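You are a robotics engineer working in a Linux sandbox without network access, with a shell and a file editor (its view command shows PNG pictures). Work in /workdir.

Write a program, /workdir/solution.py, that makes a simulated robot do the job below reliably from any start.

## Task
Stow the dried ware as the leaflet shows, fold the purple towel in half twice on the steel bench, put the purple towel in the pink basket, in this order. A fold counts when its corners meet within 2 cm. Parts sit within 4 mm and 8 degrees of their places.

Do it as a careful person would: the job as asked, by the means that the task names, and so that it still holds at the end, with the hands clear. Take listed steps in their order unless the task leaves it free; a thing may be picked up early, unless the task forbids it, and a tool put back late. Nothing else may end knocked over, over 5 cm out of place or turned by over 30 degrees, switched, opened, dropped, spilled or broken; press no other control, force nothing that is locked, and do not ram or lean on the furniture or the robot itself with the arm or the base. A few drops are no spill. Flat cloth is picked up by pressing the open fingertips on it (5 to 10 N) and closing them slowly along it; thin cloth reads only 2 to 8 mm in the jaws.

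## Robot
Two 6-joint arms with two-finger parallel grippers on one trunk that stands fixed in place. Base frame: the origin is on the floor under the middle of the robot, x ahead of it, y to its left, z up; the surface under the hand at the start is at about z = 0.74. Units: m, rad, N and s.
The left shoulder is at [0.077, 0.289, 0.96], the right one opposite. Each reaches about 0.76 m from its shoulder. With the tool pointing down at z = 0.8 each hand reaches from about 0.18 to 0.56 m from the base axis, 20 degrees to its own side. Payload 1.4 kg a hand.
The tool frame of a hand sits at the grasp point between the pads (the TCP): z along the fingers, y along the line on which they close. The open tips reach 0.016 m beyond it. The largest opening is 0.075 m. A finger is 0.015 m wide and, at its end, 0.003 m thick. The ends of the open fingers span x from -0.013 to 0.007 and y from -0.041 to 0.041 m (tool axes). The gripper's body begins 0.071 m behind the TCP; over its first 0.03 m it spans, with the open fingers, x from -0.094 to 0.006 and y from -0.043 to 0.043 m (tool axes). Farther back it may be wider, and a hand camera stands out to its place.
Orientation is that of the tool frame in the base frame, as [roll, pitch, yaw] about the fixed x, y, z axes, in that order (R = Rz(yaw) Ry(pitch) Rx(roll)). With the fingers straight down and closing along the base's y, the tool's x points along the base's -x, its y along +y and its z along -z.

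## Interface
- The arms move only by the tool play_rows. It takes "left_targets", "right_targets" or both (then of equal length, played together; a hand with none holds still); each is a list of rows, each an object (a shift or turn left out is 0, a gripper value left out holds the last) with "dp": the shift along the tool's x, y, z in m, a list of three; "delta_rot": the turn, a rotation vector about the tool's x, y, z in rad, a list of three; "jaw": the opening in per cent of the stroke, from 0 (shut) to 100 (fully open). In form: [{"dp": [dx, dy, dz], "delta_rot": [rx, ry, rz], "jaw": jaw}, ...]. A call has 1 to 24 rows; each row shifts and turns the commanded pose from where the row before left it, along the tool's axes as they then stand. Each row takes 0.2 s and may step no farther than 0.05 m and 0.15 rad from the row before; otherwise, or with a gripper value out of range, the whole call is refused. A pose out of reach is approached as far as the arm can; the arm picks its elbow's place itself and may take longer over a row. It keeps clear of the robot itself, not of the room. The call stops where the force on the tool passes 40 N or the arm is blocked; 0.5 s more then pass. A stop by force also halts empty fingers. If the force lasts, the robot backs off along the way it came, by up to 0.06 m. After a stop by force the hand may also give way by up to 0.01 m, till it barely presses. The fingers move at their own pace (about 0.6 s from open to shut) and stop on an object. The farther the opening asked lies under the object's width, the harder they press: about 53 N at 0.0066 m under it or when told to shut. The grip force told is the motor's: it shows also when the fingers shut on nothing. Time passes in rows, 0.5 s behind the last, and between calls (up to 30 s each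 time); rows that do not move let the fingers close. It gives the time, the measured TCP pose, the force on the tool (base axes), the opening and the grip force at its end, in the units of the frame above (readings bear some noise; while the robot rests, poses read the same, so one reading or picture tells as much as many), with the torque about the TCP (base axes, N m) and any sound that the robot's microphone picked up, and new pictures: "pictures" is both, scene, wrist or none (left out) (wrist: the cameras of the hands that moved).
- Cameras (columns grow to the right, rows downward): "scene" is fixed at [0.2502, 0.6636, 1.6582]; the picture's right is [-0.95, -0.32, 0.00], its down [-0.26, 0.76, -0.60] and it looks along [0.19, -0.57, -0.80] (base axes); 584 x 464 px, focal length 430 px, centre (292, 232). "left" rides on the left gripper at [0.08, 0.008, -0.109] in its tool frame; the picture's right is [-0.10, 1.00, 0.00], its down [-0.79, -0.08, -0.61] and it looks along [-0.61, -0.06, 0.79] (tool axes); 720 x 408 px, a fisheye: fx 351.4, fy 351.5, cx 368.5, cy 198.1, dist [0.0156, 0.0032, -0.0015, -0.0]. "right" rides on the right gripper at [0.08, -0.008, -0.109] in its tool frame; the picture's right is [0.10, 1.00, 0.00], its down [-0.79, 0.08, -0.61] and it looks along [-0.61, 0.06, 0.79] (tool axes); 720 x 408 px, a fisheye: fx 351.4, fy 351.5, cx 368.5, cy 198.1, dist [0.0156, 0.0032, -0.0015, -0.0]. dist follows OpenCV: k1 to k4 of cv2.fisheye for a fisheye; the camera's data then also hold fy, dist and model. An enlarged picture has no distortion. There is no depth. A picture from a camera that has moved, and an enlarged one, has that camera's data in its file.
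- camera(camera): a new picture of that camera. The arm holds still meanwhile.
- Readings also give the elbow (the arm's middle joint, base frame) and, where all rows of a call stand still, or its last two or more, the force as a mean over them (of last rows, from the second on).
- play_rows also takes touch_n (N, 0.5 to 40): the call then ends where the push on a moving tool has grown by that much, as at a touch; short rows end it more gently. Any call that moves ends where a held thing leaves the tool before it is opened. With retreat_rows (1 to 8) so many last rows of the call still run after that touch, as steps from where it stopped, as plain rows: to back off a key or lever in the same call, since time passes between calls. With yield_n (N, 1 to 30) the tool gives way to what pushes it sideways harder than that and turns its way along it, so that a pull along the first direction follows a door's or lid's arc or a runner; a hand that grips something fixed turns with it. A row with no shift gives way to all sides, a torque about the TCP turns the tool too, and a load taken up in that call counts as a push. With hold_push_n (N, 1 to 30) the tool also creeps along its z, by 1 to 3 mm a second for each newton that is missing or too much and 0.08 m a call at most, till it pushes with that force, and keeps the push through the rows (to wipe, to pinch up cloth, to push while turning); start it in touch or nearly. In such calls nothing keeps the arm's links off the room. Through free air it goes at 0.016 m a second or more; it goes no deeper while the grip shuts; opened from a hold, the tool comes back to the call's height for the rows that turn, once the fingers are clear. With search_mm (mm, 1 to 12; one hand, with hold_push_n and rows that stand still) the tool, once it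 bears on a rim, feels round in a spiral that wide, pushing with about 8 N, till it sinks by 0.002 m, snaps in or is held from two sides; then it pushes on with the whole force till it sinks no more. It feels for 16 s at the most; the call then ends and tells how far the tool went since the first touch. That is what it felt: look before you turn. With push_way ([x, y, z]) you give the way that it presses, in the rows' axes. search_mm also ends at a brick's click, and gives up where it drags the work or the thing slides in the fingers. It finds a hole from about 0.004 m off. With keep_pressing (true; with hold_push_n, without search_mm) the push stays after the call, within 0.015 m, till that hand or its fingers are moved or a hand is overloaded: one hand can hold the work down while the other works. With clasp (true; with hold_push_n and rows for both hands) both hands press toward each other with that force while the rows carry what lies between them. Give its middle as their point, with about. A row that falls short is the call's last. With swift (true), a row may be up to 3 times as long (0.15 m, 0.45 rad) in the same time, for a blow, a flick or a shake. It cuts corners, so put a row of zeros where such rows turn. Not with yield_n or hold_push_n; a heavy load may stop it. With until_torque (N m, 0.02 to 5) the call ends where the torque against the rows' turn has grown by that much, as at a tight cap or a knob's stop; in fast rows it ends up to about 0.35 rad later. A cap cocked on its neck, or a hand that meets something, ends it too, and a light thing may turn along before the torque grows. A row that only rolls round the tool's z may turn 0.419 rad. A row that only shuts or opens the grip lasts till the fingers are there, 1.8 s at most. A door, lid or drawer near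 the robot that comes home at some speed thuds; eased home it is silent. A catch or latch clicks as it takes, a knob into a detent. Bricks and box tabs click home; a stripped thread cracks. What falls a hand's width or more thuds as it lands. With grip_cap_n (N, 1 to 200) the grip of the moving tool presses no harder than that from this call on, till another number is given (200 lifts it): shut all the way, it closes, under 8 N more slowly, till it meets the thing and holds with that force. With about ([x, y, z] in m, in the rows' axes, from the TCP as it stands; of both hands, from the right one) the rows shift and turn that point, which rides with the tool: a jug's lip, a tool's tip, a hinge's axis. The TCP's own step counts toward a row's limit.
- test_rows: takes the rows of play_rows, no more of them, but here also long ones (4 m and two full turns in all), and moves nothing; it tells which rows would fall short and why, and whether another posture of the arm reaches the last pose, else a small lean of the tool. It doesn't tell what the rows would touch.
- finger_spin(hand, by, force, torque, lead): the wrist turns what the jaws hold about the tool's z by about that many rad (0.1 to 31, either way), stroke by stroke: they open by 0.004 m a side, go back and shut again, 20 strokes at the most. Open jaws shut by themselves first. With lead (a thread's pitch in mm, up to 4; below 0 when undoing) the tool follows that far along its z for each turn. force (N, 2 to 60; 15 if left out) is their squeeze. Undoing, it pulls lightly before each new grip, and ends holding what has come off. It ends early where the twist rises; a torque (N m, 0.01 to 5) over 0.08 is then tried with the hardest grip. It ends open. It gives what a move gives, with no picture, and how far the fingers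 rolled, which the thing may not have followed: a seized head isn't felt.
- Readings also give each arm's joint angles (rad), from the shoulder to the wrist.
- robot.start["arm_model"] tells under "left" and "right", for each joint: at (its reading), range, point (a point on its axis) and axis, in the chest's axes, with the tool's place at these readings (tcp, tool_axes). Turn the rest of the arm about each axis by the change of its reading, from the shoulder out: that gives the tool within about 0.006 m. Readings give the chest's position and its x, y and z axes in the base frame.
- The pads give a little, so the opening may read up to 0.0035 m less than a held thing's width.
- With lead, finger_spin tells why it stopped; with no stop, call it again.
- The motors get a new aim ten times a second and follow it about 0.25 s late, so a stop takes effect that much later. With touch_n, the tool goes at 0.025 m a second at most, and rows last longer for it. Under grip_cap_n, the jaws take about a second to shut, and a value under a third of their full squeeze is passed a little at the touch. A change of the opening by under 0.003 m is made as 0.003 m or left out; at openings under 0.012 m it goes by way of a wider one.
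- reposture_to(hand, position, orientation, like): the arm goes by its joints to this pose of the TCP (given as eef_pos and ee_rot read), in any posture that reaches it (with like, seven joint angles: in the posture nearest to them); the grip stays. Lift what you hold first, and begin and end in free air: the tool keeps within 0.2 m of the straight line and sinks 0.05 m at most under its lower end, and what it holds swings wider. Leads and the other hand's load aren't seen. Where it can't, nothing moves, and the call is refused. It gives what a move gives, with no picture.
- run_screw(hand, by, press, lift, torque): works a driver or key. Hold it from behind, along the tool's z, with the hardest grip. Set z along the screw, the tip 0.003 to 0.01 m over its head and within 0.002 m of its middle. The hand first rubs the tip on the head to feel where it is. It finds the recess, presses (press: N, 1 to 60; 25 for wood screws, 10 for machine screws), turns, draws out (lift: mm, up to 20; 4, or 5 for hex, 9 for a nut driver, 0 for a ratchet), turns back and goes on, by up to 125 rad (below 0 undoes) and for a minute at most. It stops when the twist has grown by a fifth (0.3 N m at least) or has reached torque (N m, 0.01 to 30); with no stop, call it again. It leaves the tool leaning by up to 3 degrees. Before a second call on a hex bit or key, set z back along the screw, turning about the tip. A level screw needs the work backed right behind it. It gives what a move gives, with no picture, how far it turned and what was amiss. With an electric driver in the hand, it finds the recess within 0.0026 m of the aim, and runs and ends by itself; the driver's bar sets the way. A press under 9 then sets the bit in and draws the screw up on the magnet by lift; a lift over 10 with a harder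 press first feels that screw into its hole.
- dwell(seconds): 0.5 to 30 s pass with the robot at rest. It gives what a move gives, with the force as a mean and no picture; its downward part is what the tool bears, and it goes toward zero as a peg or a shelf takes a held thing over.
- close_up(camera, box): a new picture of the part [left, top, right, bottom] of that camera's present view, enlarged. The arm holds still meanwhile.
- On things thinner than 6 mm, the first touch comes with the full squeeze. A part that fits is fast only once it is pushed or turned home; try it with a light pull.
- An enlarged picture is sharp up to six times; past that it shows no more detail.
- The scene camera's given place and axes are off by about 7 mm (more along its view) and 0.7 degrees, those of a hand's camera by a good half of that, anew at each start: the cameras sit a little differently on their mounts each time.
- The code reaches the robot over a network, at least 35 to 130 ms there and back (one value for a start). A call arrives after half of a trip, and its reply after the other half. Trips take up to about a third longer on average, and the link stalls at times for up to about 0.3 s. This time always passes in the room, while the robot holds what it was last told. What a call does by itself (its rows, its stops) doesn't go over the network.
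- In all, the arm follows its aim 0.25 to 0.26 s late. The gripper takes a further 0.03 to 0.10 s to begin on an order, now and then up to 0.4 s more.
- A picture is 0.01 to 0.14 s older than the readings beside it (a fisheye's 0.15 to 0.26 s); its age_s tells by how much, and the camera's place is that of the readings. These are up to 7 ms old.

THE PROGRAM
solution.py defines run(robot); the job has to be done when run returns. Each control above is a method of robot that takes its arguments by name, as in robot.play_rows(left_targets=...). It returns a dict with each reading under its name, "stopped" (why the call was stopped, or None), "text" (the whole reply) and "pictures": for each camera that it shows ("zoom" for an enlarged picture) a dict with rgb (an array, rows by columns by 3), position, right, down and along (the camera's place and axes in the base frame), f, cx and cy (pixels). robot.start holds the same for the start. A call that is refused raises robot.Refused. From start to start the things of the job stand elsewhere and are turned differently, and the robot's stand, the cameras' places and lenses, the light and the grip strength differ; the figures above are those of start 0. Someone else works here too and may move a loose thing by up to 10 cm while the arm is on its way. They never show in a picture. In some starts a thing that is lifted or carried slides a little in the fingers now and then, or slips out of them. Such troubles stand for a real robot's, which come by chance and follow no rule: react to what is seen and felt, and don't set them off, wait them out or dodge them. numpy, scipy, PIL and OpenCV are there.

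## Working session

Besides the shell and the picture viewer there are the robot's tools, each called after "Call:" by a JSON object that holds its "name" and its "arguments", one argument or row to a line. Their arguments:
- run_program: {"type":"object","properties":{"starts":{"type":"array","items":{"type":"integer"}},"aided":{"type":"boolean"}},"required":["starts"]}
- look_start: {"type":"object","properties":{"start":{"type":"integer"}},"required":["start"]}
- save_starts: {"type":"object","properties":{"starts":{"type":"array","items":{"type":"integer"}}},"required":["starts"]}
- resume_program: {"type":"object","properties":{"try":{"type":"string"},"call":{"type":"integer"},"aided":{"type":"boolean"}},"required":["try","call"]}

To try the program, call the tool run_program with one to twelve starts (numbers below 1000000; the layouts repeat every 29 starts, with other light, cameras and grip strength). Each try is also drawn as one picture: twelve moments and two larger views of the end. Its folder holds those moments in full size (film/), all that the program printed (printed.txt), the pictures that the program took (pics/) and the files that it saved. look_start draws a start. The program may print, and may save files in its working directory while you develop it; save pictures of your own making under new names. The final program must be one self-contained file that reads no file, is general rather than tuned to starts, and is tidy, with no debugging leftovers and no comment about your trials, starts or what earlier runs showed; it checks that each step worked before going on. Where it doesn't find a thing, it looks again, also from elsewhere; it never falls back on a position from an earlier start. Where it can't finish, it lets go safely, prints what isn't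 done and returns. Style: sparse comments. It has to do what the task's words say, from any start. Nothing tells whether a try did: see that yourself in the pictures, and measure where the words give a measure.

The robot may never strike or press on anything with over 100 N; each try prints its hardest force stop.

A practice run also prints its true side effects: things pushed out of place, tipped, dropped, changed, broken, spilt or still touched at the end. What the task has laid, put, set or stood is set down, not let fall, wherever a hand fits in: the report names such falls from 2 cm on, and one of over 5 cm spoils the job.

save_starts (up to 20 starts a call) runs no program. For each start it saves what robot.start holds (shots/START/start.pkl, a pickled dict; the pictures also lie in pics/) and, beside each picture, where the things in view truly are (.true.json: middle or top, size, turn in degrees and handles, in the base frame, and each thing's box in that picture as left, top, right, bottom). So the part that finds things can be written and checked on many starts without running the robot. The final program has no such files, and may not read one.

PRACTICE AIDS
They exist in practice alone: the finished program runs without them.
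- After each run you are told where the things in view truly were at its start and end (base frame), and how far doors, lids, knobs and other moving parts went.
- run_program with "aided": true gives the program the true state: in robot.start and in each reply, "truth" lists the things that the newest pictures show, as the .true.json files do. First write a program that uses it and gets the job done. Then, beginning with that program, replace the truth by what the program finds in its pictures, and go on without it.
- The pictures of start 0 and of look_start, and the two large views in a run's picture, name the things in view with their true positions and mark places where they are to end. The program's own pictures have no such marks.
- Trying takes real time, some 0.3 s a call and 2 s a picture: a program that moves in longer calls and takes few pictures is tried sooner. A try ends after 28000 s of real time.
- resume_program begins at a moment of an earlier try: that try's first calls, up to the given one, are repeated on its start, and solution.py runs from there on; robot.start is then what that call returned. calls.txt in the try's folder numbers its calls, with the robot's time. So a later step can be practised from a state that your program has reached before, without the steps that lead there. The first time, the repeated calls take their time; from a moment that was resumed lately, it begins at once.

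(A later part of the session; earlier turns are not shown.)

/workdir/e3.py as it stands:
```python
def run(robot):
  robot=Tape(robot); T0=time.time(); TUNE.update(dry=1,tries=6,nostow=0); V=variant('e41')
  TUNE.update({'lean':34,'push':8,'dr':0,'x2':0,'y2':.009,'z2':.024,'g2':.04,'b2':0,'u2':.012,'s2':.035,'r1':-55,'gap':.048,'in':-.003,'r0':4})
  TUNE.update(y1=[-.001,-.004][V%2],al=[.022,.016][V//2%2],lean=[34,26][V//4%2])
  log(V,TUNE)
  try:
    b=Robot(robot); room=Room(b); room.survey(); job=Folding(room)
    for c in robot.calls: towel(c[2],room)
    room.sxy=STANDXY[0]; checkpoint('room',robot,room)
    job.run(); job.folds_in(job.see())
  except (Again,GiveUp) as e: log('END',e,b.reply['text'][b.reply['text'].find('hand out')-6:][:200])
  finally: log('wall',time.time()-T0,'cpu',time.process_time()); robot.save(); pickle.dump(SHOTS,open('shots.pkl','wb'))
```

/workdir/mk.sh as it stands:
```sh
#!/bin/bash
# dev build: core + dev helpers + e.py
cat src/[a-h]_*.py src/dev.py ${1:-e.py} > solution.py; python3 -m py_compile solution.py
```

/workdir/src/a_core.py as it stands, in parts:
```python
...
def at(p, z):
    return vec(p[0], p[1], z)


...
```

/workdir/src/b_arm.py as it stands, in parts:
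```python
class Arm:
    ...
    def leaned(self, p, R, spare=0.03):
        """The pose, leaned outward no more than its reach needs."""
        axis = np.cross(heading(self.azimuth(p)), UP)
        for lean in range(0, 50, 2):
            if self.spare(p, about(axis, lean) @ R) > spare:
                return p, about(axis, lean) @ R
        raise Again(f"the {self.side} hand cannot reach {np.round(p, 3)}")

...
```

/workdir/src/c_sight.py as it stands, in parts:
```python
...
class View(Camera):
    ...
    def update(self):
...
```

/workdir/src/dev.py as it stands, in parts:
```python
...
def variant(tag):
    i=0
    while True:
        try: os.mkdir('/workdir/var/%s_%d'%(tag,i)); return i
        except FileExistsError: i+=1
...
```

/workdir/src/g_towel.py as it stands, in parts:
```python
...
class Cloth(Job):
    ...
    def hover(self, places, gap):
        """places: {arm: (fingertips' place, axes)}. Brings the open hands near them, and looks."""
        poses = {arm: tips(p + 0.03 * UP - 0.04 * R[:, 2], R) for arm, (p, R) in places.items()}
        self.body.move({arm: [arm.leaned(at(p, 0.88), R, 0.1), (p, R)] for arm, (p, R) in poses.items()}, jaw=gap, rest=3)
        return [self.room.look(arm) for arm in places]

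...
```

```bash
cd /workdir; cat src/e_ware.py
```

```text
# For a pinch on the rim: its radius and height, the slope of the wall, how deep the tips go, and the mass.
PINCH = {BOWL: (0.0595, 0.053, 22, 0.009, 0.2),
         SMALL_BASIN: (0.0745, 0.05, 42, 0.02, 0.1),
         LARGE_BASIN: (0.0885, 0.056, 42, 0.024, 0.15)}
ORDER = [LARGE_BASIN, SMALL_BASIN] + [BOWL] * BOWLS
SEATS = 0.008, 0.012, 0.016
BOWL_STEP = 0.0105
# Radius and height of the rim's inner edge, and of its outer one.
RIMS = {BOWL: ((0.0575, 0.052), (0.061, 0.052)),
        SMALL_BASIN: ((0.0675, 0.0475), (0.079, 0.049)),
        LARGE_BASIN: ((0.0815, 0.053), (0.093, 0.0546))}
# How far a vessel, and a ladle, may have moved in the fingers: from the usual to a bad slide.
SLIPS = (((0.0015, 0.0012, 0.0015, 0.04, 0.04, 0.02), (0.003, 0.0015, 0.004, 0.12, 0.15, 0.03), (0.005, 0.002, 0.006, 0.12, 0.4, 0.05)),
         ((0.002, 0.0006, 0.0007, 0.03, 0.04, 0.01), (0.006, 0.001, 0.002, 0.08, 0.15, 0.03), (0.012, 0.001, 0.003, 0.15, 0.4, 0.05)))
AJAR, FORK = 0.032, 0.056
TRIES = 5


def upright(axis):
    """The least turn that makes an axis vertical."""
    return turn(unit(np.cross(axis, UP)) * np.arccos(np.clip(axis[2], -1, 1)))


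def limited(v, most):
    return v * min(1, most / (np.linalg.norm(v) + 1e-12))


def pinch_pose(thing, azimuth, side, lean):
    """The hand's pose for a pinch on the rim of a vessel."""
    radius, height, slope, depth, _ = PINCH[thing.kind]
    square = tool(azimuth + 180, slope, 90 * side)
    R = square @ about((0, 1, 0), lean)
    p = radius * heading(azimuth) + height * UP + depth * square[:, 2] - TIP * R[:, 2] + 0.003 * R[:, 0]
    tipped = upright(thing.R[:, 2]).T if thing.tilt > 2 else np.eye(3)
    return thing.p + tipped @ p, tipped @ R


class Job:
    """What the steps share: the robot, the room and ways through it."""

    def __init__(self, room):
        self.room, self.body = room, room.body

    def other(self, arm):
        return self.body.left if arm is self.body.right else self.body.right

    def nearest_arm(self, p):
        return min(self.body.arms, key=lambda arm: dist(arm.foot, p))

    def travel(self, arm, p, R, over=0.9, **options):
        """Goes up, across and down to a pose."""
        start, R0 = arm.goal()
        path = [(at(start, over), R0)] if start[2] < over - 0.01 and dist(start, p) > 0.03 else []
        if p[2] < over - 0.01 and dist(start, p) > 0.03:
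            path.append((at(p, over), R))
        self.body.move({arm: [*path, (p, R)]}, **options)

    def park(self, arm, **options):
        if dist(arm.p, (0.26, 0.33 * arm.sign)) > 0.02:
            self.travel(arm, vec(0.26, 0.33 * arm.sign, 0.97), tool(), 0.95, **options)

    def withdraw(self, arm):
        """Lets go where the hand is, and backs out along the fingers."""
        arm.burden, arm.aim = 0, arm.read_pose()
        with suppress(Again):
            self.body.grip([arm], min(arm.gap + 0.012, OPEN))
        for way in (-0.04 * arm.R[:, 2], 0.04 * UP):
            with suppress(Again):
                self.body.shift(arm, way, step=0.012)

    def in_hand(self, arm, view, held):
        """The held thing (kind, place and axes in the hand), measured anew."""
        (p, R), (kind, offset, axes) = view.hand, held
        fits = []
        for spread, first in zip(SLIPS[kind is LADLE], (2500, 12000, 30000)):
            thing = Thing(kind, p + R @ offset, R @ axes, vec(*spread), (p + 0.01 * R[:, 2], R))
            fits.append((view.polish(thing, first=first) - 0.01 * len(fits), thing))
            if fits[-1][0] > CLEAR[kind] + 0.1 * (kind is LADLE):
                break
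        clear, thing = max(fits, key=lambda f: f[0])
        log('   in hand', np.round([f[0] for f in fits], 2), (thing.x[:3] * 1e3).round(1), np.degrees(thing.x[3:]).round(1), 'tilt %.1f' % thing.tilt, arm.gap)
        if arm.gap < 0.0012 or clear < 0.6 * CLEAR[kind]:
            raise Again("it is not in the hand")
        return kind, R.T @ (thing.p - p), R.T @ thing.R

    def carried(self, arm, held):
        p, R = arm.pose
        return Thing(held[0], p + R @ held[1], R @ held[2])

    def view_of(self, arm, target, aside=0, distance=0.27):
        """Takes the hand's camera to a place from which it sees a target."""
        self.park(self.other(arm))
        for tilt in range(10, 71, 10):
            p, R = self.room.vantage(arm, target, tool(arm.azimuth(target) + aside, tilt), distance)
            if self.ease(arm, p, R, OPEN) < 1:
                self.travel(arm, p, R, 0.93, jaw=OPEN, rest=3)
                return self.room.look(arm)
        return None

    def ease(self, arm, p, R, gap, skip=(), back=0.0, spare=0.06):
        """How well a pose suits: 0 is best, above 1 it cannot be taken."""
        reach = min(arm.spare(p, R), arm.spare(p + back * UP, R))
        if reach < spare:
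            return 9.0
        fingers, body = hand_points(p, R, gap)
        room = min(self.room.clearance(fingers, skip), self.room.clearance(body) - 0.004)
        inner = dist(p - 0.2 * R[:, 2], arm.foot)
        if room < 0.002 or inner < 0.13:
            return 9.0
        return 0.35 * max(0, 1 - reach / 0.3) + 0.4 * max(0, 1 - room / 0.015) + 0.2 * max(0, 1 - inner / 0.2)


class Stacking(Job):
    """Nests the basins and bowls on the stand's ring."""

    def __init__(self, room):
        super().__init__(room)
        self.stack = []
        self.last_seen = room.stand.p

    def seat(self):
        """Where the foot of the next vessel belongs."""
        axis, level = self.room.stand.p, len(self.stack)
        if level < 3:
            return at(axis, BENCH + SEATS[level])
        top = self.stack[-1].p
        z = 0.7 * top[2] + 0.3 * (BENCH + SEATS[2] + BOWL_STEP * (level - 3))
        return at(top + limited(at(axis - top, 0), 0.0015), z + BOWL_STEP)

    def hover(self):
        return max([BENCH + 0.04] + [t.p[2] + t.kind.height for t in self.stack]) + 0.012

    def plan(self, arm, thing, seat):
        """The pinch that suits both the vessel's place and its seat; None if there is none."""
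        seated, home, plans = Thing(thing.kind, seat), arm.azimuth(seat) + 180, []
        for side in (1, -1):
            for lean in (0, -12, -24, -36, -45):
                there = min(self.ease(arm, *pinch_pose(seated, home + a, side, lean), 0.02, self.stack,
                                      self.hover() - seat[2], 0.12) for a in range(-90, 91, 10))
                if there < 1:
                    here, azimuth = min((self.ease(arm, *pinch_pose(thing, a, side, lean), AJAR, [thing], 0.07), a)
                                        for a in range(0, 360, 10))
                    plans.append((here + there + abs(lean) / 100, azimuth, side, lean))
        return min(plans)[1:] if plans and min(plans)[0] < 5 else None

    def spare_places(self, kind, near):
        """Free flat places for a vessel between the robot and the stand, the nearest first."""
        room, places = self.room, []
        for x in np.arange(0.27, room.stand.p[0] - 0.04, 0.02):
            for y in np.arange(-0.5, 0.3, 0.02) + room.stand.p[1]:
                z = room.ground(vec(x, y, 0), kind.discs[-1][0])
                if z and all(dist((x, y), t.p) > t.kind.radius + kind.radius + 0.02 for t in room.things if t.kind.discs):
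                    places.append(vec(x, y, z))
        return sorted(places, key=lambda p: dist(p, near))

    def route(self, thing):
        """The arm that takes a vessel, and where to: its seat or, if that is too far, within the other arm's reach."""
        arm, seat = self.nearest_arm(thing.p), self.seat()
        for hand in (arm, self.other(arm)):
            if self.plan(hand, thing, seat):
                return hand, seat, True
        for place in self.spare_places(thing.kind, self.other(arm).foot)[:120:4]:
            if self.plan(arm, thing, place) and self.plan(self.other(arm), Thing(thing.kind, place), seat):
                return arm, place, False
        raise GiveUp(f"a {thing.kind.name} is out of reach")

    def relocate(self, view, thing):
        """Replaces a listed vessel by what this picture shows of it."""
        self.room.forget(thing)
        self.last_seen = thing.p
        seen = self.room.locate(view, thing.kind, thing.p)
        if seen is None:
            raise Again("it is not where it was")
        self.room.things.append(seen)
        log('   moved %.1f tilt %.1f' % (1e3 * dist(seen.p, thing.p), seen.tilt))
        return seen

    def pick(self, arm, thing, seat):
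        body, room = self.body, self.room
        for _ in range(4):
            pinch = self.plan(arm, thing, seat)
            log('plan', thing.kind.name, arm.side, pinch, body.reply['time_s'])
            if pinch is None:
                raise Again("there is no pinch for it")
            p, R = pinch_pose(thing, *pinch)
            self.travel(arm, p - 0.035 * R[:, 2] + 0.025 * UP, R, 0.88, jaw=AJAR, rest=3)
            before, thing = thing, self.relocate(room.look(arm), thing)
            if dist(before.p, thing.p) < 0.012:
                break
        p, R = pinch_pose(thing, *pinch)
        body.go(arm, p - 0.02 * R[:, 2], R, step=0.02, rest=3)
        before, thing = thing, self.relocate(room.snap(arm), thing)
        if dist(before.p, thing.p) > 0.006:
            raise Again("it was moved")
        p, R = pinch_pose(thing, *pinch)
        body.trim(arm, p - 0.02 * R[:, 2], R, 0.002, 1)
        body.shift(arm, 0.02 * R[:, 2], step=0.008, rest=1)
        body.trim(arm, p, R, 0.001, 2)
        log('   miss', (R.T @ (arm.p - p) * 1e3).round(1))
        p, R = arm.pose
        room.forget(thing)
        body.grip([arm], 0.012, 2)
        body.grip([arm], 0)
        arm.burden = PINCH[thing.kind][4]
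        body.shift(arm, 0.015 * UP, step=0.008, rest=3)
        return self.in_hand(arm, room.snap(arm), (thing.kind, R.T @ (thing.p - p), R.T @ thing.R))

    def holding(self, arm, held, centre, spin=0.0, R=None):
        """The hand's pose that holds the vessel upright at a place."""
        R = arm.R if R is None else R
        R = about(UP, spin) @ upright(R @ held[2][:, 2]) @ R
        return centre - R @ held[1], R

    def best_spin(self, arm, held, seat, high):
        cost, spin = min((self.ease(arm, *self.holding(arm, held, seat, s), 0.02, self.stack, high - seat[2], 0.02)
                          + abs(s) / 2000, s) for s in range(-180, 180, 4))
        if cost > 5:
            raise Again("it sits badly in the hand")
        return spin

    def carry(self, arm, held, seat, high):
        """Brings a vessel over its seat, as low as the things on the way allow."""
        low = BENCH + 0.072
        first = self.holding(arm, held, at(self.carried(arm, held).p, low))
        last = self.holding(arm, held, at(seat, high), self.best_spin(arm, held, seat, high))
        before = last[0] - 0.1 * heading(arm.azimuth(seat)) * (high > low), last[1]
        middle = arm.midway(first, before)
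        middle = self.holding(arm, held, at(middle[0] + middle[1] @ held[1], max(high, low)), R=middle[1])
        self.body.move({arm: [first, middle, before, last]}, step=0.03, angle=0.1, rest=3)
        return self.in_hand(arm, self.room.look(arm, [self.carried(arm, held)]), held)

    def set_down(self, arm, held, seat, nested):
        """Lets a vessel go just above its seat, where the outer finger is still clear of the rim below."""
        body, room, kind = self.body, self.room, held[0]
        away = unit(at(seat - arm.p, 0))
        tight = nested and kind is SMALL_BASIN
        seat = seat + (0.002 * UP + 0.0055 * away if tight else 0.003 * UP if nested and kind is BOWL else 0.0015 * UP)
        p, R = self.holding(arm, held, seat + 0.007 * UP)
        body.trim(arm, at(p, arm.p[2]), R, 0.002, 1)
        body.shift(arm, (p[2] - arm.p[2]) * UP, step=0.012, rest=1)
        body.trim(arm, p, R, 0.001, 2)
        held = self.in_hand(arm, room.snap(arm), held)
        body.trim(arm, *self.holding(arm, held, seat), 0.001, 3)
        log('   near ', ((self.carried(arm, held).p - at(room.stand.p, BENCH)) * 1e3).round(1), arm.force, tru(body.reply))
        body.shift(arm, -0.002 * away, jaw=arm.gap + (0.0055 if tight else 0.012), rest=1)
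        log('   open ', ((self.carried(arm, held).p - at(room.stand.p, BENCH)) * 1e3).round(1), arm.force, tru(body.reply))
        arm.burden = 0
        body.shift(arm, -(PINCH[kind][3] + 0.012) * arm.R[:, 2] - 0.005 * away * tight, step=0.006)
        log('   back ', 'away', away[:2].round(2), arm.force, tru(body.reply))
        body.shift(arm, 0.035 * UP - 0.005 * arm.R[:, 2], jaw=AJAR, rest=3)

    def measure(self, arm, kind, around, view=None):
        """The vessel that lies at a place in the stack, or None."""
        thing = Thing(kind, around, spread=vec(0.004, 0.004, 0.002, 0.03, 0.03, 1e-5) if kind is BOWL else STANDING)
        view = view or self.room.look(arm, [thing])
        clear = view.polish(thing)
        log('   measure %.2f' % clear, ((thing.p - at(self.room.stand.p, BENCH)) * 1e3).round(1), 'tilt %.1f' % thing.tilt, tru(self.body.robot.last, 3), ''.join(t.kind.name[0] for t in view.marks))
        thing.landmark = False
        return thing if clear > 0.8 * CLEAR[kind] else None

    def look_at_ring(self, arm, tilt=24, roll=90):
        ring = self.room.stand.p
        self.park(self.other(arm))
        p = at(ring - 0.085 * heading(arm.azimuth(ring)), max(0.87, self.hover() + 0.045))
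        self.travel(arm, *arm.leaned(p, tool(arm.azimuth(ring), tilt, roll), 0.1), jaw=AJAR, rest=3)
        return self.room.look(arm)

    def remeasure(self, arm):
        top = self.stack[-1]
        for hand in (arm, self.other(arm)):
            seen = self.measure(hand, top.kind, top.p, self.look_at_ring(hand))
            if seen:
                self.stack[-1] = self.room.things[self.room.things.index(top)] = seen
                return
        raise Again("the top of the stack is not seen")

    def nudge_pose(self, centre, kind, azimuth, tilt, pull):
        """The pose in which both open fingers just touch a vessel's near rim, from inside or outside."""
        radius, height = RIMS[kind][not pull]
        x, y, z = (0.0064, 0.0041, 0.002) if pull else (-0.008, 0, 0.013)
        R = tool(azimuth, tilt)
        return centre + height * UP - np.sqrt(radius ** 2 - (FORK / 2 + y) ** 2) * heading(azimuth) - R @ vec(x, 0, z), R

    def centre(self):
        """Moves the top vessel to the middle: the two fingers, like a fork, pull or push its near rim."""
        body, top = self.body, self.stack[-1]
        goal, ways = at(self.room.stand.p, top.p[2]), []
        off = top.p - goal
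        for arm in body.arms:
            for pull in (True,) if len(self.stack) in (2, 3) else (True, False):
                for aside in range(-45, 46, 15):
                    azimuth = arm.azimuth(goal) + aside
                    poses = [self.nudge_pose(goal, top.kind, azimuth, tilt, pull) for tilt in range(28, 46, 3)]
                    pose = next((pose for pose in poses if arm.spare(pose[0] + 0.012 * heading(azimuth) + 0.02 * UP, pose[1]) > 0.08), None)
                    back = heading(azimuth) * (1 if pull else -1)
                    if pose and self.ease(arm, *pose, FORK, self.stack) < 1:
                        ways.append((unit(off) @ back - abs(aside) / 400 + 0.1 * (dist(arm.p, goal) < 0.25), arm, pose, back))
        score, arm, (p, R), back = max(ways, key=lambda w: w[0], default=(0, None, (0, 0), 0))
        if score < 0.4:
            return False
        log('   nudge', arm.side, back.round(2), np.degrees(np.arccos(-R[2, 2])).round())
        self.park(self.other(arm))
        start = p + off + 0.004 * back
        self.travel(arm, start + 0.025 * UP, R, max(0.9, self.hover() + 0.03), jaw=FORK, rest=3)
        self.room.look(arm)
        body.go(arm, start, R, step=0.01, rest=1)
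        body.trim(arm, start, R, 0.001, 2)
        body.shift(arm, p - start, step=0.002, rest=1)
        body.trim(arm, p, R, 0.0007, 2)
        log('   nudged', ((arm.p - p) * 1e3).round(1), arm.force, tru(body.reply))
        body.move({arm: [(p + 0.006 * back + 0.003 * UP, R), (p + 0.008 * back + 0.03 * UP, R)]}, step=0.008)
        self.remeasure(arm)
        return True

    def learn_ring(self):
        """Looks at the empty ring from the postures in which the hands will work there."""
        left, right = self.body.arms
        for arm, tilt, roll in ((left, 24, -90), (left, 24, 90), (right, 24, -90), (right, 42, 90)):
            self.look_at_ring(arm, tilt, roll)
        self.room.fixed = len(self.room.views)

    def add(self, thing):
        self.stack.append(thing)
        self.room.things.append(thing)

    def seek(self, kind):
        """Looks for a vessel that is not where it should be: on the stack, where it was last, then everywhere."""
        room, seat = self.room, self.seat()
        if dist(self.last_seen, seat) < 0.15:
            arm = self.nearest_arm(seat)
            seen = self.measure(arm, kind, seat, self.look_at_ring(arm))
            if seen and seen.p[2] > seat[2] - 0.005 and seen.tilt < 12:
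                return self.add(seen)
        sweep = [vec(x, y + room.stand.p[1], BENCH) for x in (0.3, 0.52) for y in (-0.55, -0.3, -0.05, 0.2)]
        sweep.sort(key=lambda p: dist(p, self.last_seen))
        for place, aside in [(self.last_seen, 0), (self.last_seen, 40), *[(p, 0) for p in sweep]]:
            view = self.view_of(self.nearest_arm(place), at(place, BENCH + 0.04), aside)
            if view and (seen := room.locate(view, kind, at(place, BENCH), 0.25)):
                log('   found', seen.p, seen.tilt)
                return room.things.append(seen)
        raise GiveUp(f"a {kind.name} was not found")

    def loose(self, kind):
        return [t for t in self.room.all_of(kind) if t not in self.stack]

    def put_back(self, arm):
        """After a mishap: lowers what may still be in the fingers till it stands, and lets go."""
        self.last_seen = at(arm.p, BENCH) if arm.burden else self.last_seen
        if arm.burden and arm.gap > 0.0012:
            with suppress(Again):
                self.body.shift(arm, (BENCH + 0.045 - arm.p[2]) * UP, step=0.005, touch_n=8)
        self.withdraw(arm)

    def take_one(self, kind):
        """One attempt to bring a vessel of this kind to the stack, or nearer to it."""
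        room = self.room
        if len(self.loose(kind)) < ORDER[len(self.stack):].count(kind):
            return self.seek(kind)
        thing = min(self.loose(kind), key=lambda t: dist(t.p, room.stand.p))
        arm, seat, nested = self.route(thing)
        self.park(self.other(arm))
        try:
            held = self.pick(arm, thing, seat)
            held = self.carry(arm, held, seat, self.hover() if nested else BENCH + 0.072)
            self.set_down(arm, held, seat, nested)
        except Again:
            self.put_back(arm)
            raise
        self.last_seen = seat
        if nested:
            seen = self.measure(arm, kind, seat)
            if seen and seen.p[2] > seat[2] - 0.005:
                self.add(seen)
        elif seen := room.locate(room.look(arm), kind, seat):
            room.things.append(seen)

    def is_true(self, within):
        return dist(self.stack[-1].p, self.room.stand.p) < within

    def run(self):
        self.learn_ring()
        for level, kind in enumerate(ORDER):
            nudges = 0
            for _ in range(3 * TRIES):
                try:
                    if len(self.stack) == level:
                        self.take_one(kind)
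                        continue
                    nudges += 1
                    if nudges > 3 or self.is_true(0.0016 + 0.0004 * nudges + 0.0006 * (level > 3)) or not self.centre():
                        break
                except Again as why:
                    log('   AGAIN', why)
                    for arm in self.body.arms:
                        if arm.p[2] < 0.87:
                            self.withdraw(arm)
            if len(self.stack) == level:
                raise GiveUp(f"a {kind.name} could not be stacked")
```

```bash
cd /workdir; cat src/f_ladles.py; cat e.py e2.py e6.py
```

```text
LYING, PROPPED = vec(0.003, 0.003, 0.0012, 0.03, 0.01, 0.02), vec(0.005, 0.005, 0.006, 0.15, 0.06, 0.03)
# How far in front of the rail's axis a handle belongs, and how far under the peg its hole's middle then lies.
FROM_RAIL, HOLE_PLAY = 0.0343, 0.0058
LADLE_MASS = 0.07


def middle_of(ladle):
    return ladle.point(0.09, 0, 0.01)


def fit_ladle(view, p, R, others):
    """A lying ladle, fitted from a first guess; and how clearly it shows."""
    fits = []
    for spread, first in ((LYING, 1500), (PROPPED, 4000)):
        ladle = Thing(LADLE, p, R, spread, (p + 0.09 * R[:, 0], R))
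        ladle.landmark = False
        fits.append((view.polish(ladle, others, first) - 0.04 * len(fits), ladle))
        if fits[0][0] > CLEAR[LADLE] + 0.05:
            break
    return max(fits, key=lambda f: f[0])


def find_ladles(view, around, span, others=()):
    """The ladles that lie face up within span of a place: first their cups, then the way their handles point."""
    probe, found = Thing(CUP, at(around, TRAY_FLOOR)), []
    trials = grid((span, 0.005), (span, 0.005))
    trials = trials[view.sees(view.project(probe.p + CUP_AT + trials[:, :3]), -20)]
    trials = (trials[:, None] + np.arange(6)[:, None] * vec(0, 0, 0, 0, 0, np.pi / 3)).reshape(-1, 6)
    score = view.votes(probe, trials, 3, 32, 0.6) if len(trials) else vec(0)
    turns = grid((0.004, 0.004), (0.004, 0.004), None, None, None, (np.pi, 0.015))
    for _ in range(10):
        if score.max() < 0.35:
            break
        cup = trials[score.argmax(), :3]
        score[np.linalg.norm(trials[:, :3] - cup, axis=1) < 0.015] = 0
        best = turns[view.votes(Thing(LADLE, probe.p + cup), turns, 3, 80, 0.7).argmax()]
        clear, ladle = fit_ladle(view, probe.p + cup + best[:3], turn(best[3:]), others)
        found.append((clear * min(1, len(view.visible(ladle, others)) / len(ladle.outline) / 0.7), ladle))
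        if found[-1][0] > CLEAR[LADLE]:
            score[np.linalg.norm(probe.p + trials[:, :3] - at(ladle.p, TRAY_FLOOR), axis=1) < 0.045] = 0
    found.sort(key=lambda f: -f[0])
    log('   ladles', np.round([f[0] for f in found], 2))
    found = [ladle for clear, ladle in found if clear > CLEAR[LADLE]]
    return [a for i, a in enumerate(found) if all(min(dist(a.p, b.p), 2 * dist(middle_of(a), middle_of(b))) > 0.05 for b in found[:i])]


def cup_pose(ladle, azimuth, side, slope, lean):
    """The hand's pose for a pinch on the rim of a ladle's cup."""
    square = tool(azimuth + 180, slope, 90 * side)
    R = square @ about((0, 1, 0), lean)
    p = (CUP_RADIUS - 0.0005) * heading(azimuth) + 0.011 * square[:, 2] - TIP * R[:, 2] + 0.002 * R[:, 0]
    return ladle.point(*(CUP_AT + CUP_AXES @ p)), ladle.R @ CUP_AXES @ R


def handle_pose(ladle, lean):
    """The hand's pose for a grip on the handle's edges, by the hole, with the tips on the support."""
    R = about(UP, bearing(ladle.R[:, 0])) @ HANDLE_AXES @ tool(0, -lean)
    return ladle.point(HOLE[0] - 0.024, 0, 0) - TIP * R[:, 2], R


class Hanging(Job):
    """Hangs the ladles: each is fetched by its cup, laid down nearer and taken again by its handle."""

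    def __init__(self, room):
        super().__init__(room)
        self.arm = self.nearest_arm(room.stand.point(*PEGS[1][1]))
        self.last_seen = None

    def scan(self, place, aside):
        """The ladles at and around a place; they replace those that were taken to lie there."""
        room, view = self.room, self.view_of(self.arm, at(place, BENCH + 0.01), aside, 0.29)
        found = find_ladles(view, place, 0.2, room.things) if view else []
        for old in room.all_of(LADLE):
            if dist(middle_of(old), place) < 0.03 or any(dist(old.p, new.p) < 0.05 for new in found):
                room.forget(old)
        room.things += found
        return sorted(found, key=lambda ladle: dist(middle_of(ladle), self.arm.foot))

    def seek(self):
        """Yields loose ladles: from where one was last, then from everywhere."""
        stand = self.room.stand
        known = [self.last_seen] if self.last_seen is not None else []
        known += sorted(map(middle_of, self.room.all_of(LADLE)), key=lambda p: dist(p, self.arm.foot))
        sweep = [stand.point(x, y, 0) for y in (-0.53, -0.72, -0.33, -0.13) for x in (0.04, -0.13, -0.3)]
        sweep.sort(key=lambda p: dist(p, known[0]) if known else 0)
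        for place, aside in [*[(p, aside) for p in known for aside in (0, 30)], *[(p, 0) for p in sweep]]:
            yield from self.scan(place, aside)

    def recheck(self, ladle):
        """The ladle as a picture from close by shows it."""
        clear, seen = fit_ladle(self.room.look(self.arm), ladle.p, ladle.R, self.room.things)
        log('   recheck %.2f' % clear, ((seen.p - ladle.p) * 1e3).round(1), 'tilt %.1f' % seen.tilt, lerr(self.room.robot.last, seen))
        self.room.forget(ladle)
        if clear < CLEAR[LADLE]:
            raise Again("it is not where it was")
        return seen

    def handle_plan(self, ladle):
        """The cost of the best grip on the handle, and the tool's lean in it."""
        if ladle.tilt > 6:
            return 9.0, 0
        poses = {lean: handle_pose(ladle, lean) for lean in (0, 10, 20, -10)}
        return min((self.ease(self.arm, p + 0.01 * UP, R, 0.04, [ladle], 0.06, 0.1) + abs(lean) / 100, lean)
                   for lean, (p, R) in poses.items())

    def landings(self, ladle):
        """Flat free places from which a ladle can be taken by its handle, with their cost."""
        room, out = self.room, []
        for radius in (0.37, 0.41, 0.45):
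            for azimuth in range(-60, 61, 10):
                for aside in (-100, -85, -70, -55, 55, 70, 85, 100):
                    R = about(UP, azimuth + aside)
                    p = at(self.arm.foot + radius * heading(azimuth) - 0.09 * R[:, 0], 0)
                    points = [p + x * R[:, 0] for x in (0, 0.1, 0.2)]
                    heights = {room.ground(q, 0.03) for q in points}
                    if len(heights) == 1 and None not in heights and p[0] > 0.25 and all(
                            dist(q, t.p) > t.kind.radius + 0.08 for q in points for t in room.things if t.kind.radius and t is not ladle):
                        laid = Thing(LADLE, at(p, heights.pop()), R)
                        cost = self.handle_plan(laid)[0] + dist(middle_of(laid), middle_of(ladle))
                        out.append((cost + abs(wrap(azimuth + aside - bearing(ladle.R[:, 0]))) / 200, laid))
        return sorted([o for o in out if o[0] < 5], key=lambda o: o[0])

    def cup_plan(self, ladle):
        """The pinch on the cup, and where to lay the ladle with it; None if there is none."""
        arm, landings = self.arm, self.landings(ladle)[:25]
        pinches = [(a, side, slope, lean) for a in (-105, -90, -75, -60, 60, 75, 90, 105, -135, 135, 180) for side in (1, -1)
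                   for slope in (35, 45, 55) for lean in (-20, 0, 20)]
        costs = [self.ease(arm, *cup_pose(ladle, *c), 0.014, [ladle], 0.05) + abs(abs(c[0]) - 75) / 200 + c[2] / 80 for c in pinches]
        for cost, pinch in sorted(zip(costs, pinches)):
            plans = [(c + self.ease(arm, *cup_pose(laid, *pinch), 0.014, [ladle], 0.05), laid) for c, laid in landings if cost < 5]
            if plans and min(plans, key=lambda p: p[0])[0] < 5:
                return pinch, min(plans, key=lambda p: p[0])[1]
        return None

    def fetch(self, ladle, pinch, laid):
        """Lays a ladle down nearer."""
        arm, body = self.arm, self.body
        log('fetch', pinch, laid.p, round(bearing(laid.R[:, 0])), body.reply['time_s'])
        p, R = cup_pose(ladle, *pinch)
        self.travel(arm, p - 0.03 * R[:, 2] + 0.015 * UP, R, 0.85, jaw=AJAR, rest=3)
        ladle = self.recheck(ladle)
        p, R = cup_pose(ladle, *pinch)
        body.go(arm, p - 0.018 * R[:, 2], R, step=0.015, jaw=0.02, rest=1)
        body.trim(arm, p - 0.018 * R[:, 2], R, 0.002, 1)
        body.shift(arm, 0.018 * R[:, 2], step=0.008, rest=1)
        body.trim(arm, p, R, 0.0015, 2)
        p, R = arm.pose
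        body.grip([arm], 0.008, 2)
        body.grip([arm], 0)
        arm.burden = LADLE_MASS
        body.shift(arm, 0.035 * UP, step=0.012)
        log('   lifted', arm.gap, ltru(body.reply, ladle.p))
        if arm.gap < 0.0008:
            raise Again("it is not in the hand")
        spin = laid.R @ ladle.R.T
        p, R = laid.p + spin @ (p - ladle.p), spin @ R
        body.go(arm, p + 0.035 * UP, R, step=0.025, angle=0.08)
        body.go(arm, p + 0.002 * UP, R, step=0.01, rest=1)
        log('   laid', arm.gap, arm.force, ltru(body.reply, laid.p))
        body.grip([arm], 0.016, 2)
        arm.burden, self.last_seen = 0, middle_of(laid)
        body.move({arm: [(p - 0.025 * R[:, 2] + 0.003 * UP, R), (p - 0.03 * R[:, 2] + 0.04 * UP, R)]}, step=0.012)

    def take(self, ladle, lean):
        """Grips a lying ladle by its handle and lifts it."""
        arm, body = self.arm, self.body
        log('take', lean, body.reply['time_s'])
        p, R = handle_pose(ladle, lean)
        self.travel(arm, p + 0.05 * UP, R, 0.85, jaw=0.045, rest=3)
        ladle = self.recheck(ladle)
        p, R = handle_pose(ladle, lean)
        body.go(arm, p + 0.012 * UP, R, step=0.015, jaw=0.036, rest=1)
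        body.trim(arm, p + 0.012 * UP, R, 0.001, 2)
        body.shift(arm, -0.016 * UP, step=0.005, rest=2)
        log('   down', ((arm.p - p) * 1e3).round(1), arm.force)
        body.grip([arm], 0.022, 3)
        body.grip([arm], 0)
        arm.burden = LADLE_MASS
        held = LADLE, R.T @ (ladle.p - p) + vec(R[:, 0] @ (p - arm.p), 0, 0), R.T @ ladle.R
        body.shift(arm, 0.025 * UP, step=0.008, rest=3)
        if arm.gap < 0.015:
            raise Again("it is not gripped by its edges")
        return self.in_hand(arm, self.room.snap(arm), held)

    def on_peg(self, peg, forward=FROM_RAIL, drop=HOLE_PLAY):
        """A ladle that hangs plumb, so far in front of the rail, with its hole so far under the peg's line."""
        stand, (root, tip) = self.room.stand, PEGS[peg]
        R = stand.R @ about((0, 1, 0), -90) @ HANDLE_AXES.T
        hole = stand.point(*(root + (tip - root) * forward / (root - tip)[0])) - drop * UP
        return Thing(LADLE, hole - R @ HOLE, R, vec(0.005, 0.0015, 0.0008, 0.015, 0.015, 0.08), (hole, stand.R))

    def holding(self, held, ladle):
        R = ladle.R @ held[2].T
        return ladle.p - R @ held[1], R

    def look_at_rack(self):
        for doubt in (0.015, 0.025, 0.05):
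            view = self.room.take_in(self.room.snap(self.arm), doubt)
            log('   rack', ''.join(t.kind.name[0] for t in view.marks), np.round(view.agreement(self.room.stand), 2), np.degrees(view.x).round(2))
            if self.room.stand in view.marks:
                return view
        raise Again("the rack is not seen")

    def face(self, peg, back=0.07, tilt=90, doubt=0.0):
        """Brings the open hand before a peg, and looks."""
        stand = self.room.stand
        self.park(self.other(self.arm))
        self.travel(self.arm, stand.point(*(PEGS[peg][1] - vec(back, 0, 0.012))), stand.R @ tool(0, tilt), 0.88, jaw=OPEN, rest=3)
        return self.room.take_in(self.room.snap(self.arm), doubt) if doubt else self.look_at_rack()

    def measure(self, peg, view):
        """How far in front of the rail a ladle hangs on a peg; None if there is none."""
        fits = []
        for forward in (FROM_RAIL, 0.02, 0.046):
            ladle = self.on_peg(peg, forward)
            fits.append((view.polish(ladle, first=3000) - 0.02 * (forward != FROM_RAIL), forward - ladle.x[0]))
        clear, forward = max(fits)
        log('   peg', peg, np.round(fits, 4).tolist(), 'x %.1f' % (75 - 1e3 * forward), htru(self.room.robot.last))
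        return forward if clear > CLEAR[LADLE] else None

    def swing(self, held, first, last):
        """The hand's way that carries a ladle from one pose to another, its cup in a straight line."""
        return [self.holding(held, Thing(LADLE, *blend((first.p, first.R), (last.p, last.R), t))) for t in np.linspace(0, 1, 6)]

    def thread(self, held, peg):
        """Puts the hole over the peg's end; gives the grip as it then is, or None if the handle met the peg."""
        arm, body = self.arm, self.body
        body.go(arm, *self.holding(held, self.on_peg(peg, 0.068, 0)), step=0.015, rest=3)
        for _ in range(3):
            held = self.in_hand(arm, self.look_at_rack(), held)
            p, R = self.holding(held, self.on_peg(peg, 0.064, 0))
            close = np.linalg.norm(arm.p - p) < 0.002
            body.trim(arm, p, R, 0.0007, 3)
            if close:
                break
            body.dwell()
        log('   before', ((arm.p - p) * 1e3).round(1), arm.force, htru(body.reply))
        p, R = self.holding(held, self.on_peg(peg, 0.046, 0))
        if body.shift(arm, p - arm.p, step=0.004, rest=3, touch_n=9):
            return None
        now = self.in_hand(arm, self.room.snap(arm), held)
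        short = np.linalg.norm(self.carried(arm, now).point(*HOLE) - self.on_peg(peg, 0.046, 0).origin)
        log('   in', ((arm.p - p) * 1e3).round(1), 'short %.1f' % (1e3 * short), arm.force, htru(body.reply))
        return now if short < 0.0065 else None

    def release(self, held, peg):
        """Brings a ladle along its peg to its place, lowers it and lets go."""
        arm, body = self.arm, self.body
        for drop in (0.001, HOLE_PLAY - 0.0005):
            p, R = self.holding(held, self.on_peg(peg, FROM_RAIL, drop))
            body.shift(arm, p - arm.p, step=0.004, rest=1)
        body.trim(arm, p, R, 0.001, 2)
        body.grip([arm], 0.04, 4)
        arm.burden = 0
        log('   open', ((arm.p - p) * 1e3).round(1), arm.force, htru(body.reply))
        body.shift(arm, -0.05 * R[:, 2], step=0.015)

    def hang(self, ladle, lean, peg):
        arm, body = self.arm, self.body
        held = self.take(ladle, lean)
        low, high = Thing(LADLE, at(ladle.p, BENCH + 0.04), ladle.R), self.on_peg(peg, 0.11, -0.015)
        body.move({arm: self.swing(held, low, high)}, step=0.025, angle=0.08)
        for _ in range(3):
            with suppress(Again):
                if threaded := self.thread(held, peg):
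                    return self.release(threaded, peg)
            if arm.gap < 0.01:
                raise Again("it has slipped out")
        body.move({arm: [*self.swing(held, high, low), self.holding(held, ladle)]}, step=0.02, angle=0.08)
        raise Again("it does not go on the peg")

    def shift_along(self, peg, forward):
        """Takes hold of a hung ladle again and brings it to its place."""
        arm, body, flat = self.arm, self.body, Thing(LADLE, np.zeros(3))
        p, R = handle_pose(flat, 0)
        held = LADLE, -R.T @ (p - 0.003 * UP), R.T
        p, R = self.holding(held, self.on_peg(peg, forward))
        body.move({arm: [(p - 0.04 * R[:, 2], R), (p, R)]}, step=0.015, jaw=0.04, rest=1)
        body.trim(arm, p, R, 0.001, 2)
        body.grip([arm], 0, 5)
        arm.burden = LADLE_MASS
        body.shift(arm, 0.004 * UP, rest=1)
        self.release(held, peg)

    def put_back(self):
        """After a mishap: lowers a ladle that lies in the fingers, lets go and backs out."""
        arm = self.arm
        if arm.burden:
            self.last_seen = at(arm.p + 0.1 * arm.R[:, 0] * (arm.gap > 0.01 or arm.p[2] > 0.83), BENCH)
            if arm.gap > 0.0008 and arm.p[2] < 0.83:
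                with suppress(Again):
                    self.body.shift(arm, (BENCH + 0.02 - arm.p[2]) * UP, step=0.005, touch_n=8)
        self.withdraw(arm)

    def bring_one(self, peg):
        """One attempt to hang a ladle, or to bring one nearer; tells whether it was brought to the peg."""
        for ladle in self.seek():
            cost, lean = self.handle_plan(ladle)
            self.last_seen = middle_of(ladle)
            if cost < 5:
                self.hang(ladle, lean, peg)
                self.last_seen = None
                return True
            if plan := self.cup_plan(ladle):
                self.fetch(ladle, *plan)
                return False
        raise GiveUp("no ladle was found within reach")

    def fill(self, peg):
        may_hang, shifts = False, 0
        for _ in range(2 * TRIES):
            try:
                forward = self.measure(peg, self.face(peg)) if may_hang else None
                if forward is None:
                    may_hang = self.bring_one(peg)
                elif abs(forward - FROM_RAIL) < 0.0025 or shifts == 3:
                    return
                else:
                    shifts += 1
                    self.shift_along(peg, forward)
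            except Again as why:
                log('   AGAIN', why)
                may_hang = may_hang or self.arm.p[2] > 0.95
                self.put_back()
        raise GiveUp("a ladle could not be hung")

    def run(self):
        for peg, back, tilt, doubt in ((1, 0.1, 70, 0.05), (0, 0.04, 90, 0.04), (2, 0.05, 90, 0.02)):
            self.face(peg, back, tilt, doubt)
        self.body.shift(self.arm, -0.08 * self.arm.R[:, 2])
        for peg in range(LADLES):
            self.fill(peg)
def run(robot):
  robot=Tape(robot)
  try:
    b=Robot(robot); L,R=b.arms; room=Room(b); t0=time.process_time()
    room.survey(); report(room); log(time.process_time()-t0,b.reply['time_s'],len(room.cloth))
    for c in robot.calls: tru(c[2])
    st=Stacking(room); st.run(); log('END',tru(robot.last,9),b.reply['time_s'],time.process_time(),__import__('resource').getrusage(0).ru_maxrss/1e3)
    checkpoint('stacked',robot,st)
    # test of the nudge on a tall stack
    x=room.stand.x.copy(); P=room.stand.p.copy()
    class Fake:
        def __getattr__(s,n): return P+d if n=='p' and __import__('sys')._getframe(1).f_code.co_name=='centre' else getattr(real,n)
    real=room.stand
    for d in (vec(.006,.002,0),vec(0,0,0)):
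        room.stand=Fake(); log('TEST',d); st.centre(); log(tru(robot.last,9))
  finally: robot.save()
def run(robot):
  robot=Tape(robot)
  try:
    st=restore('/workdir/runs/016_start33/stacked.ck',robot); room=st.room; b=room.body
    room.stand.outline=STAND.outline
    tru(robot.start)
    h=Hanging(room); h.run(); log('END',htru(robot.last),b.reply['time_s'],time.process_time())
    checkpoint('hung',robot,h)
  finally: robot.save()
def run(robot):
  robot=Tape(robot); V=variant('e6a')
  TUNE.update({'gap':.035,'in':.009,'lean':32,'mg':.014,'r0':0,'r1':25,'push':7,'dr':.4,'h2':.085,'z2':.022,'y2':0,'g2':.045,'b2':.02,'u2':.005,'s2':0})
  try:
    room=resumed(robot,'/workdir/runs/034_start1/room.ck'); b=room.body; job=Folding(room); job.last_seen=vec(.39,-.09,BENCH); b.dwell()
    for _ in range(3):
      if job.second_fold(job.see()): break
    job.folds_in(job.see())
  except (Again,GiveUp) as e: log('END',e,b.reply['text'][b.reply['text'].find('hand out')-6:][:200])
```

```bash
cd /workdir; python3 - <<'E'
import re
s=open('src/g_towel.py').read()
s=s.replace("[arm.leaned(at(p, 0.88), R, 0.1), (p, R)] for arm, (p, R) in poses.items()}","[(at(p, 0.86), R), (p, R)] for arm, (p, R) in poses.items()}")
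open('src/g_towel.py','w').write(s)
s=open('e3.py').read()
s=s.replace("variant('e41')","variant('e42')").replace("TUNE.update(y1=[-.001,-.004][V%2],al=[.022,.016][V//2%2],lean=[34,26][V//4%2])","TUNE.update(y1=[.002,.004][V%2],al=[.025,.029][V//2%2],lean=34)")
open('e3.py','w').write(s)
E
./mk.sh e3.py
```

```text
(no output)
```

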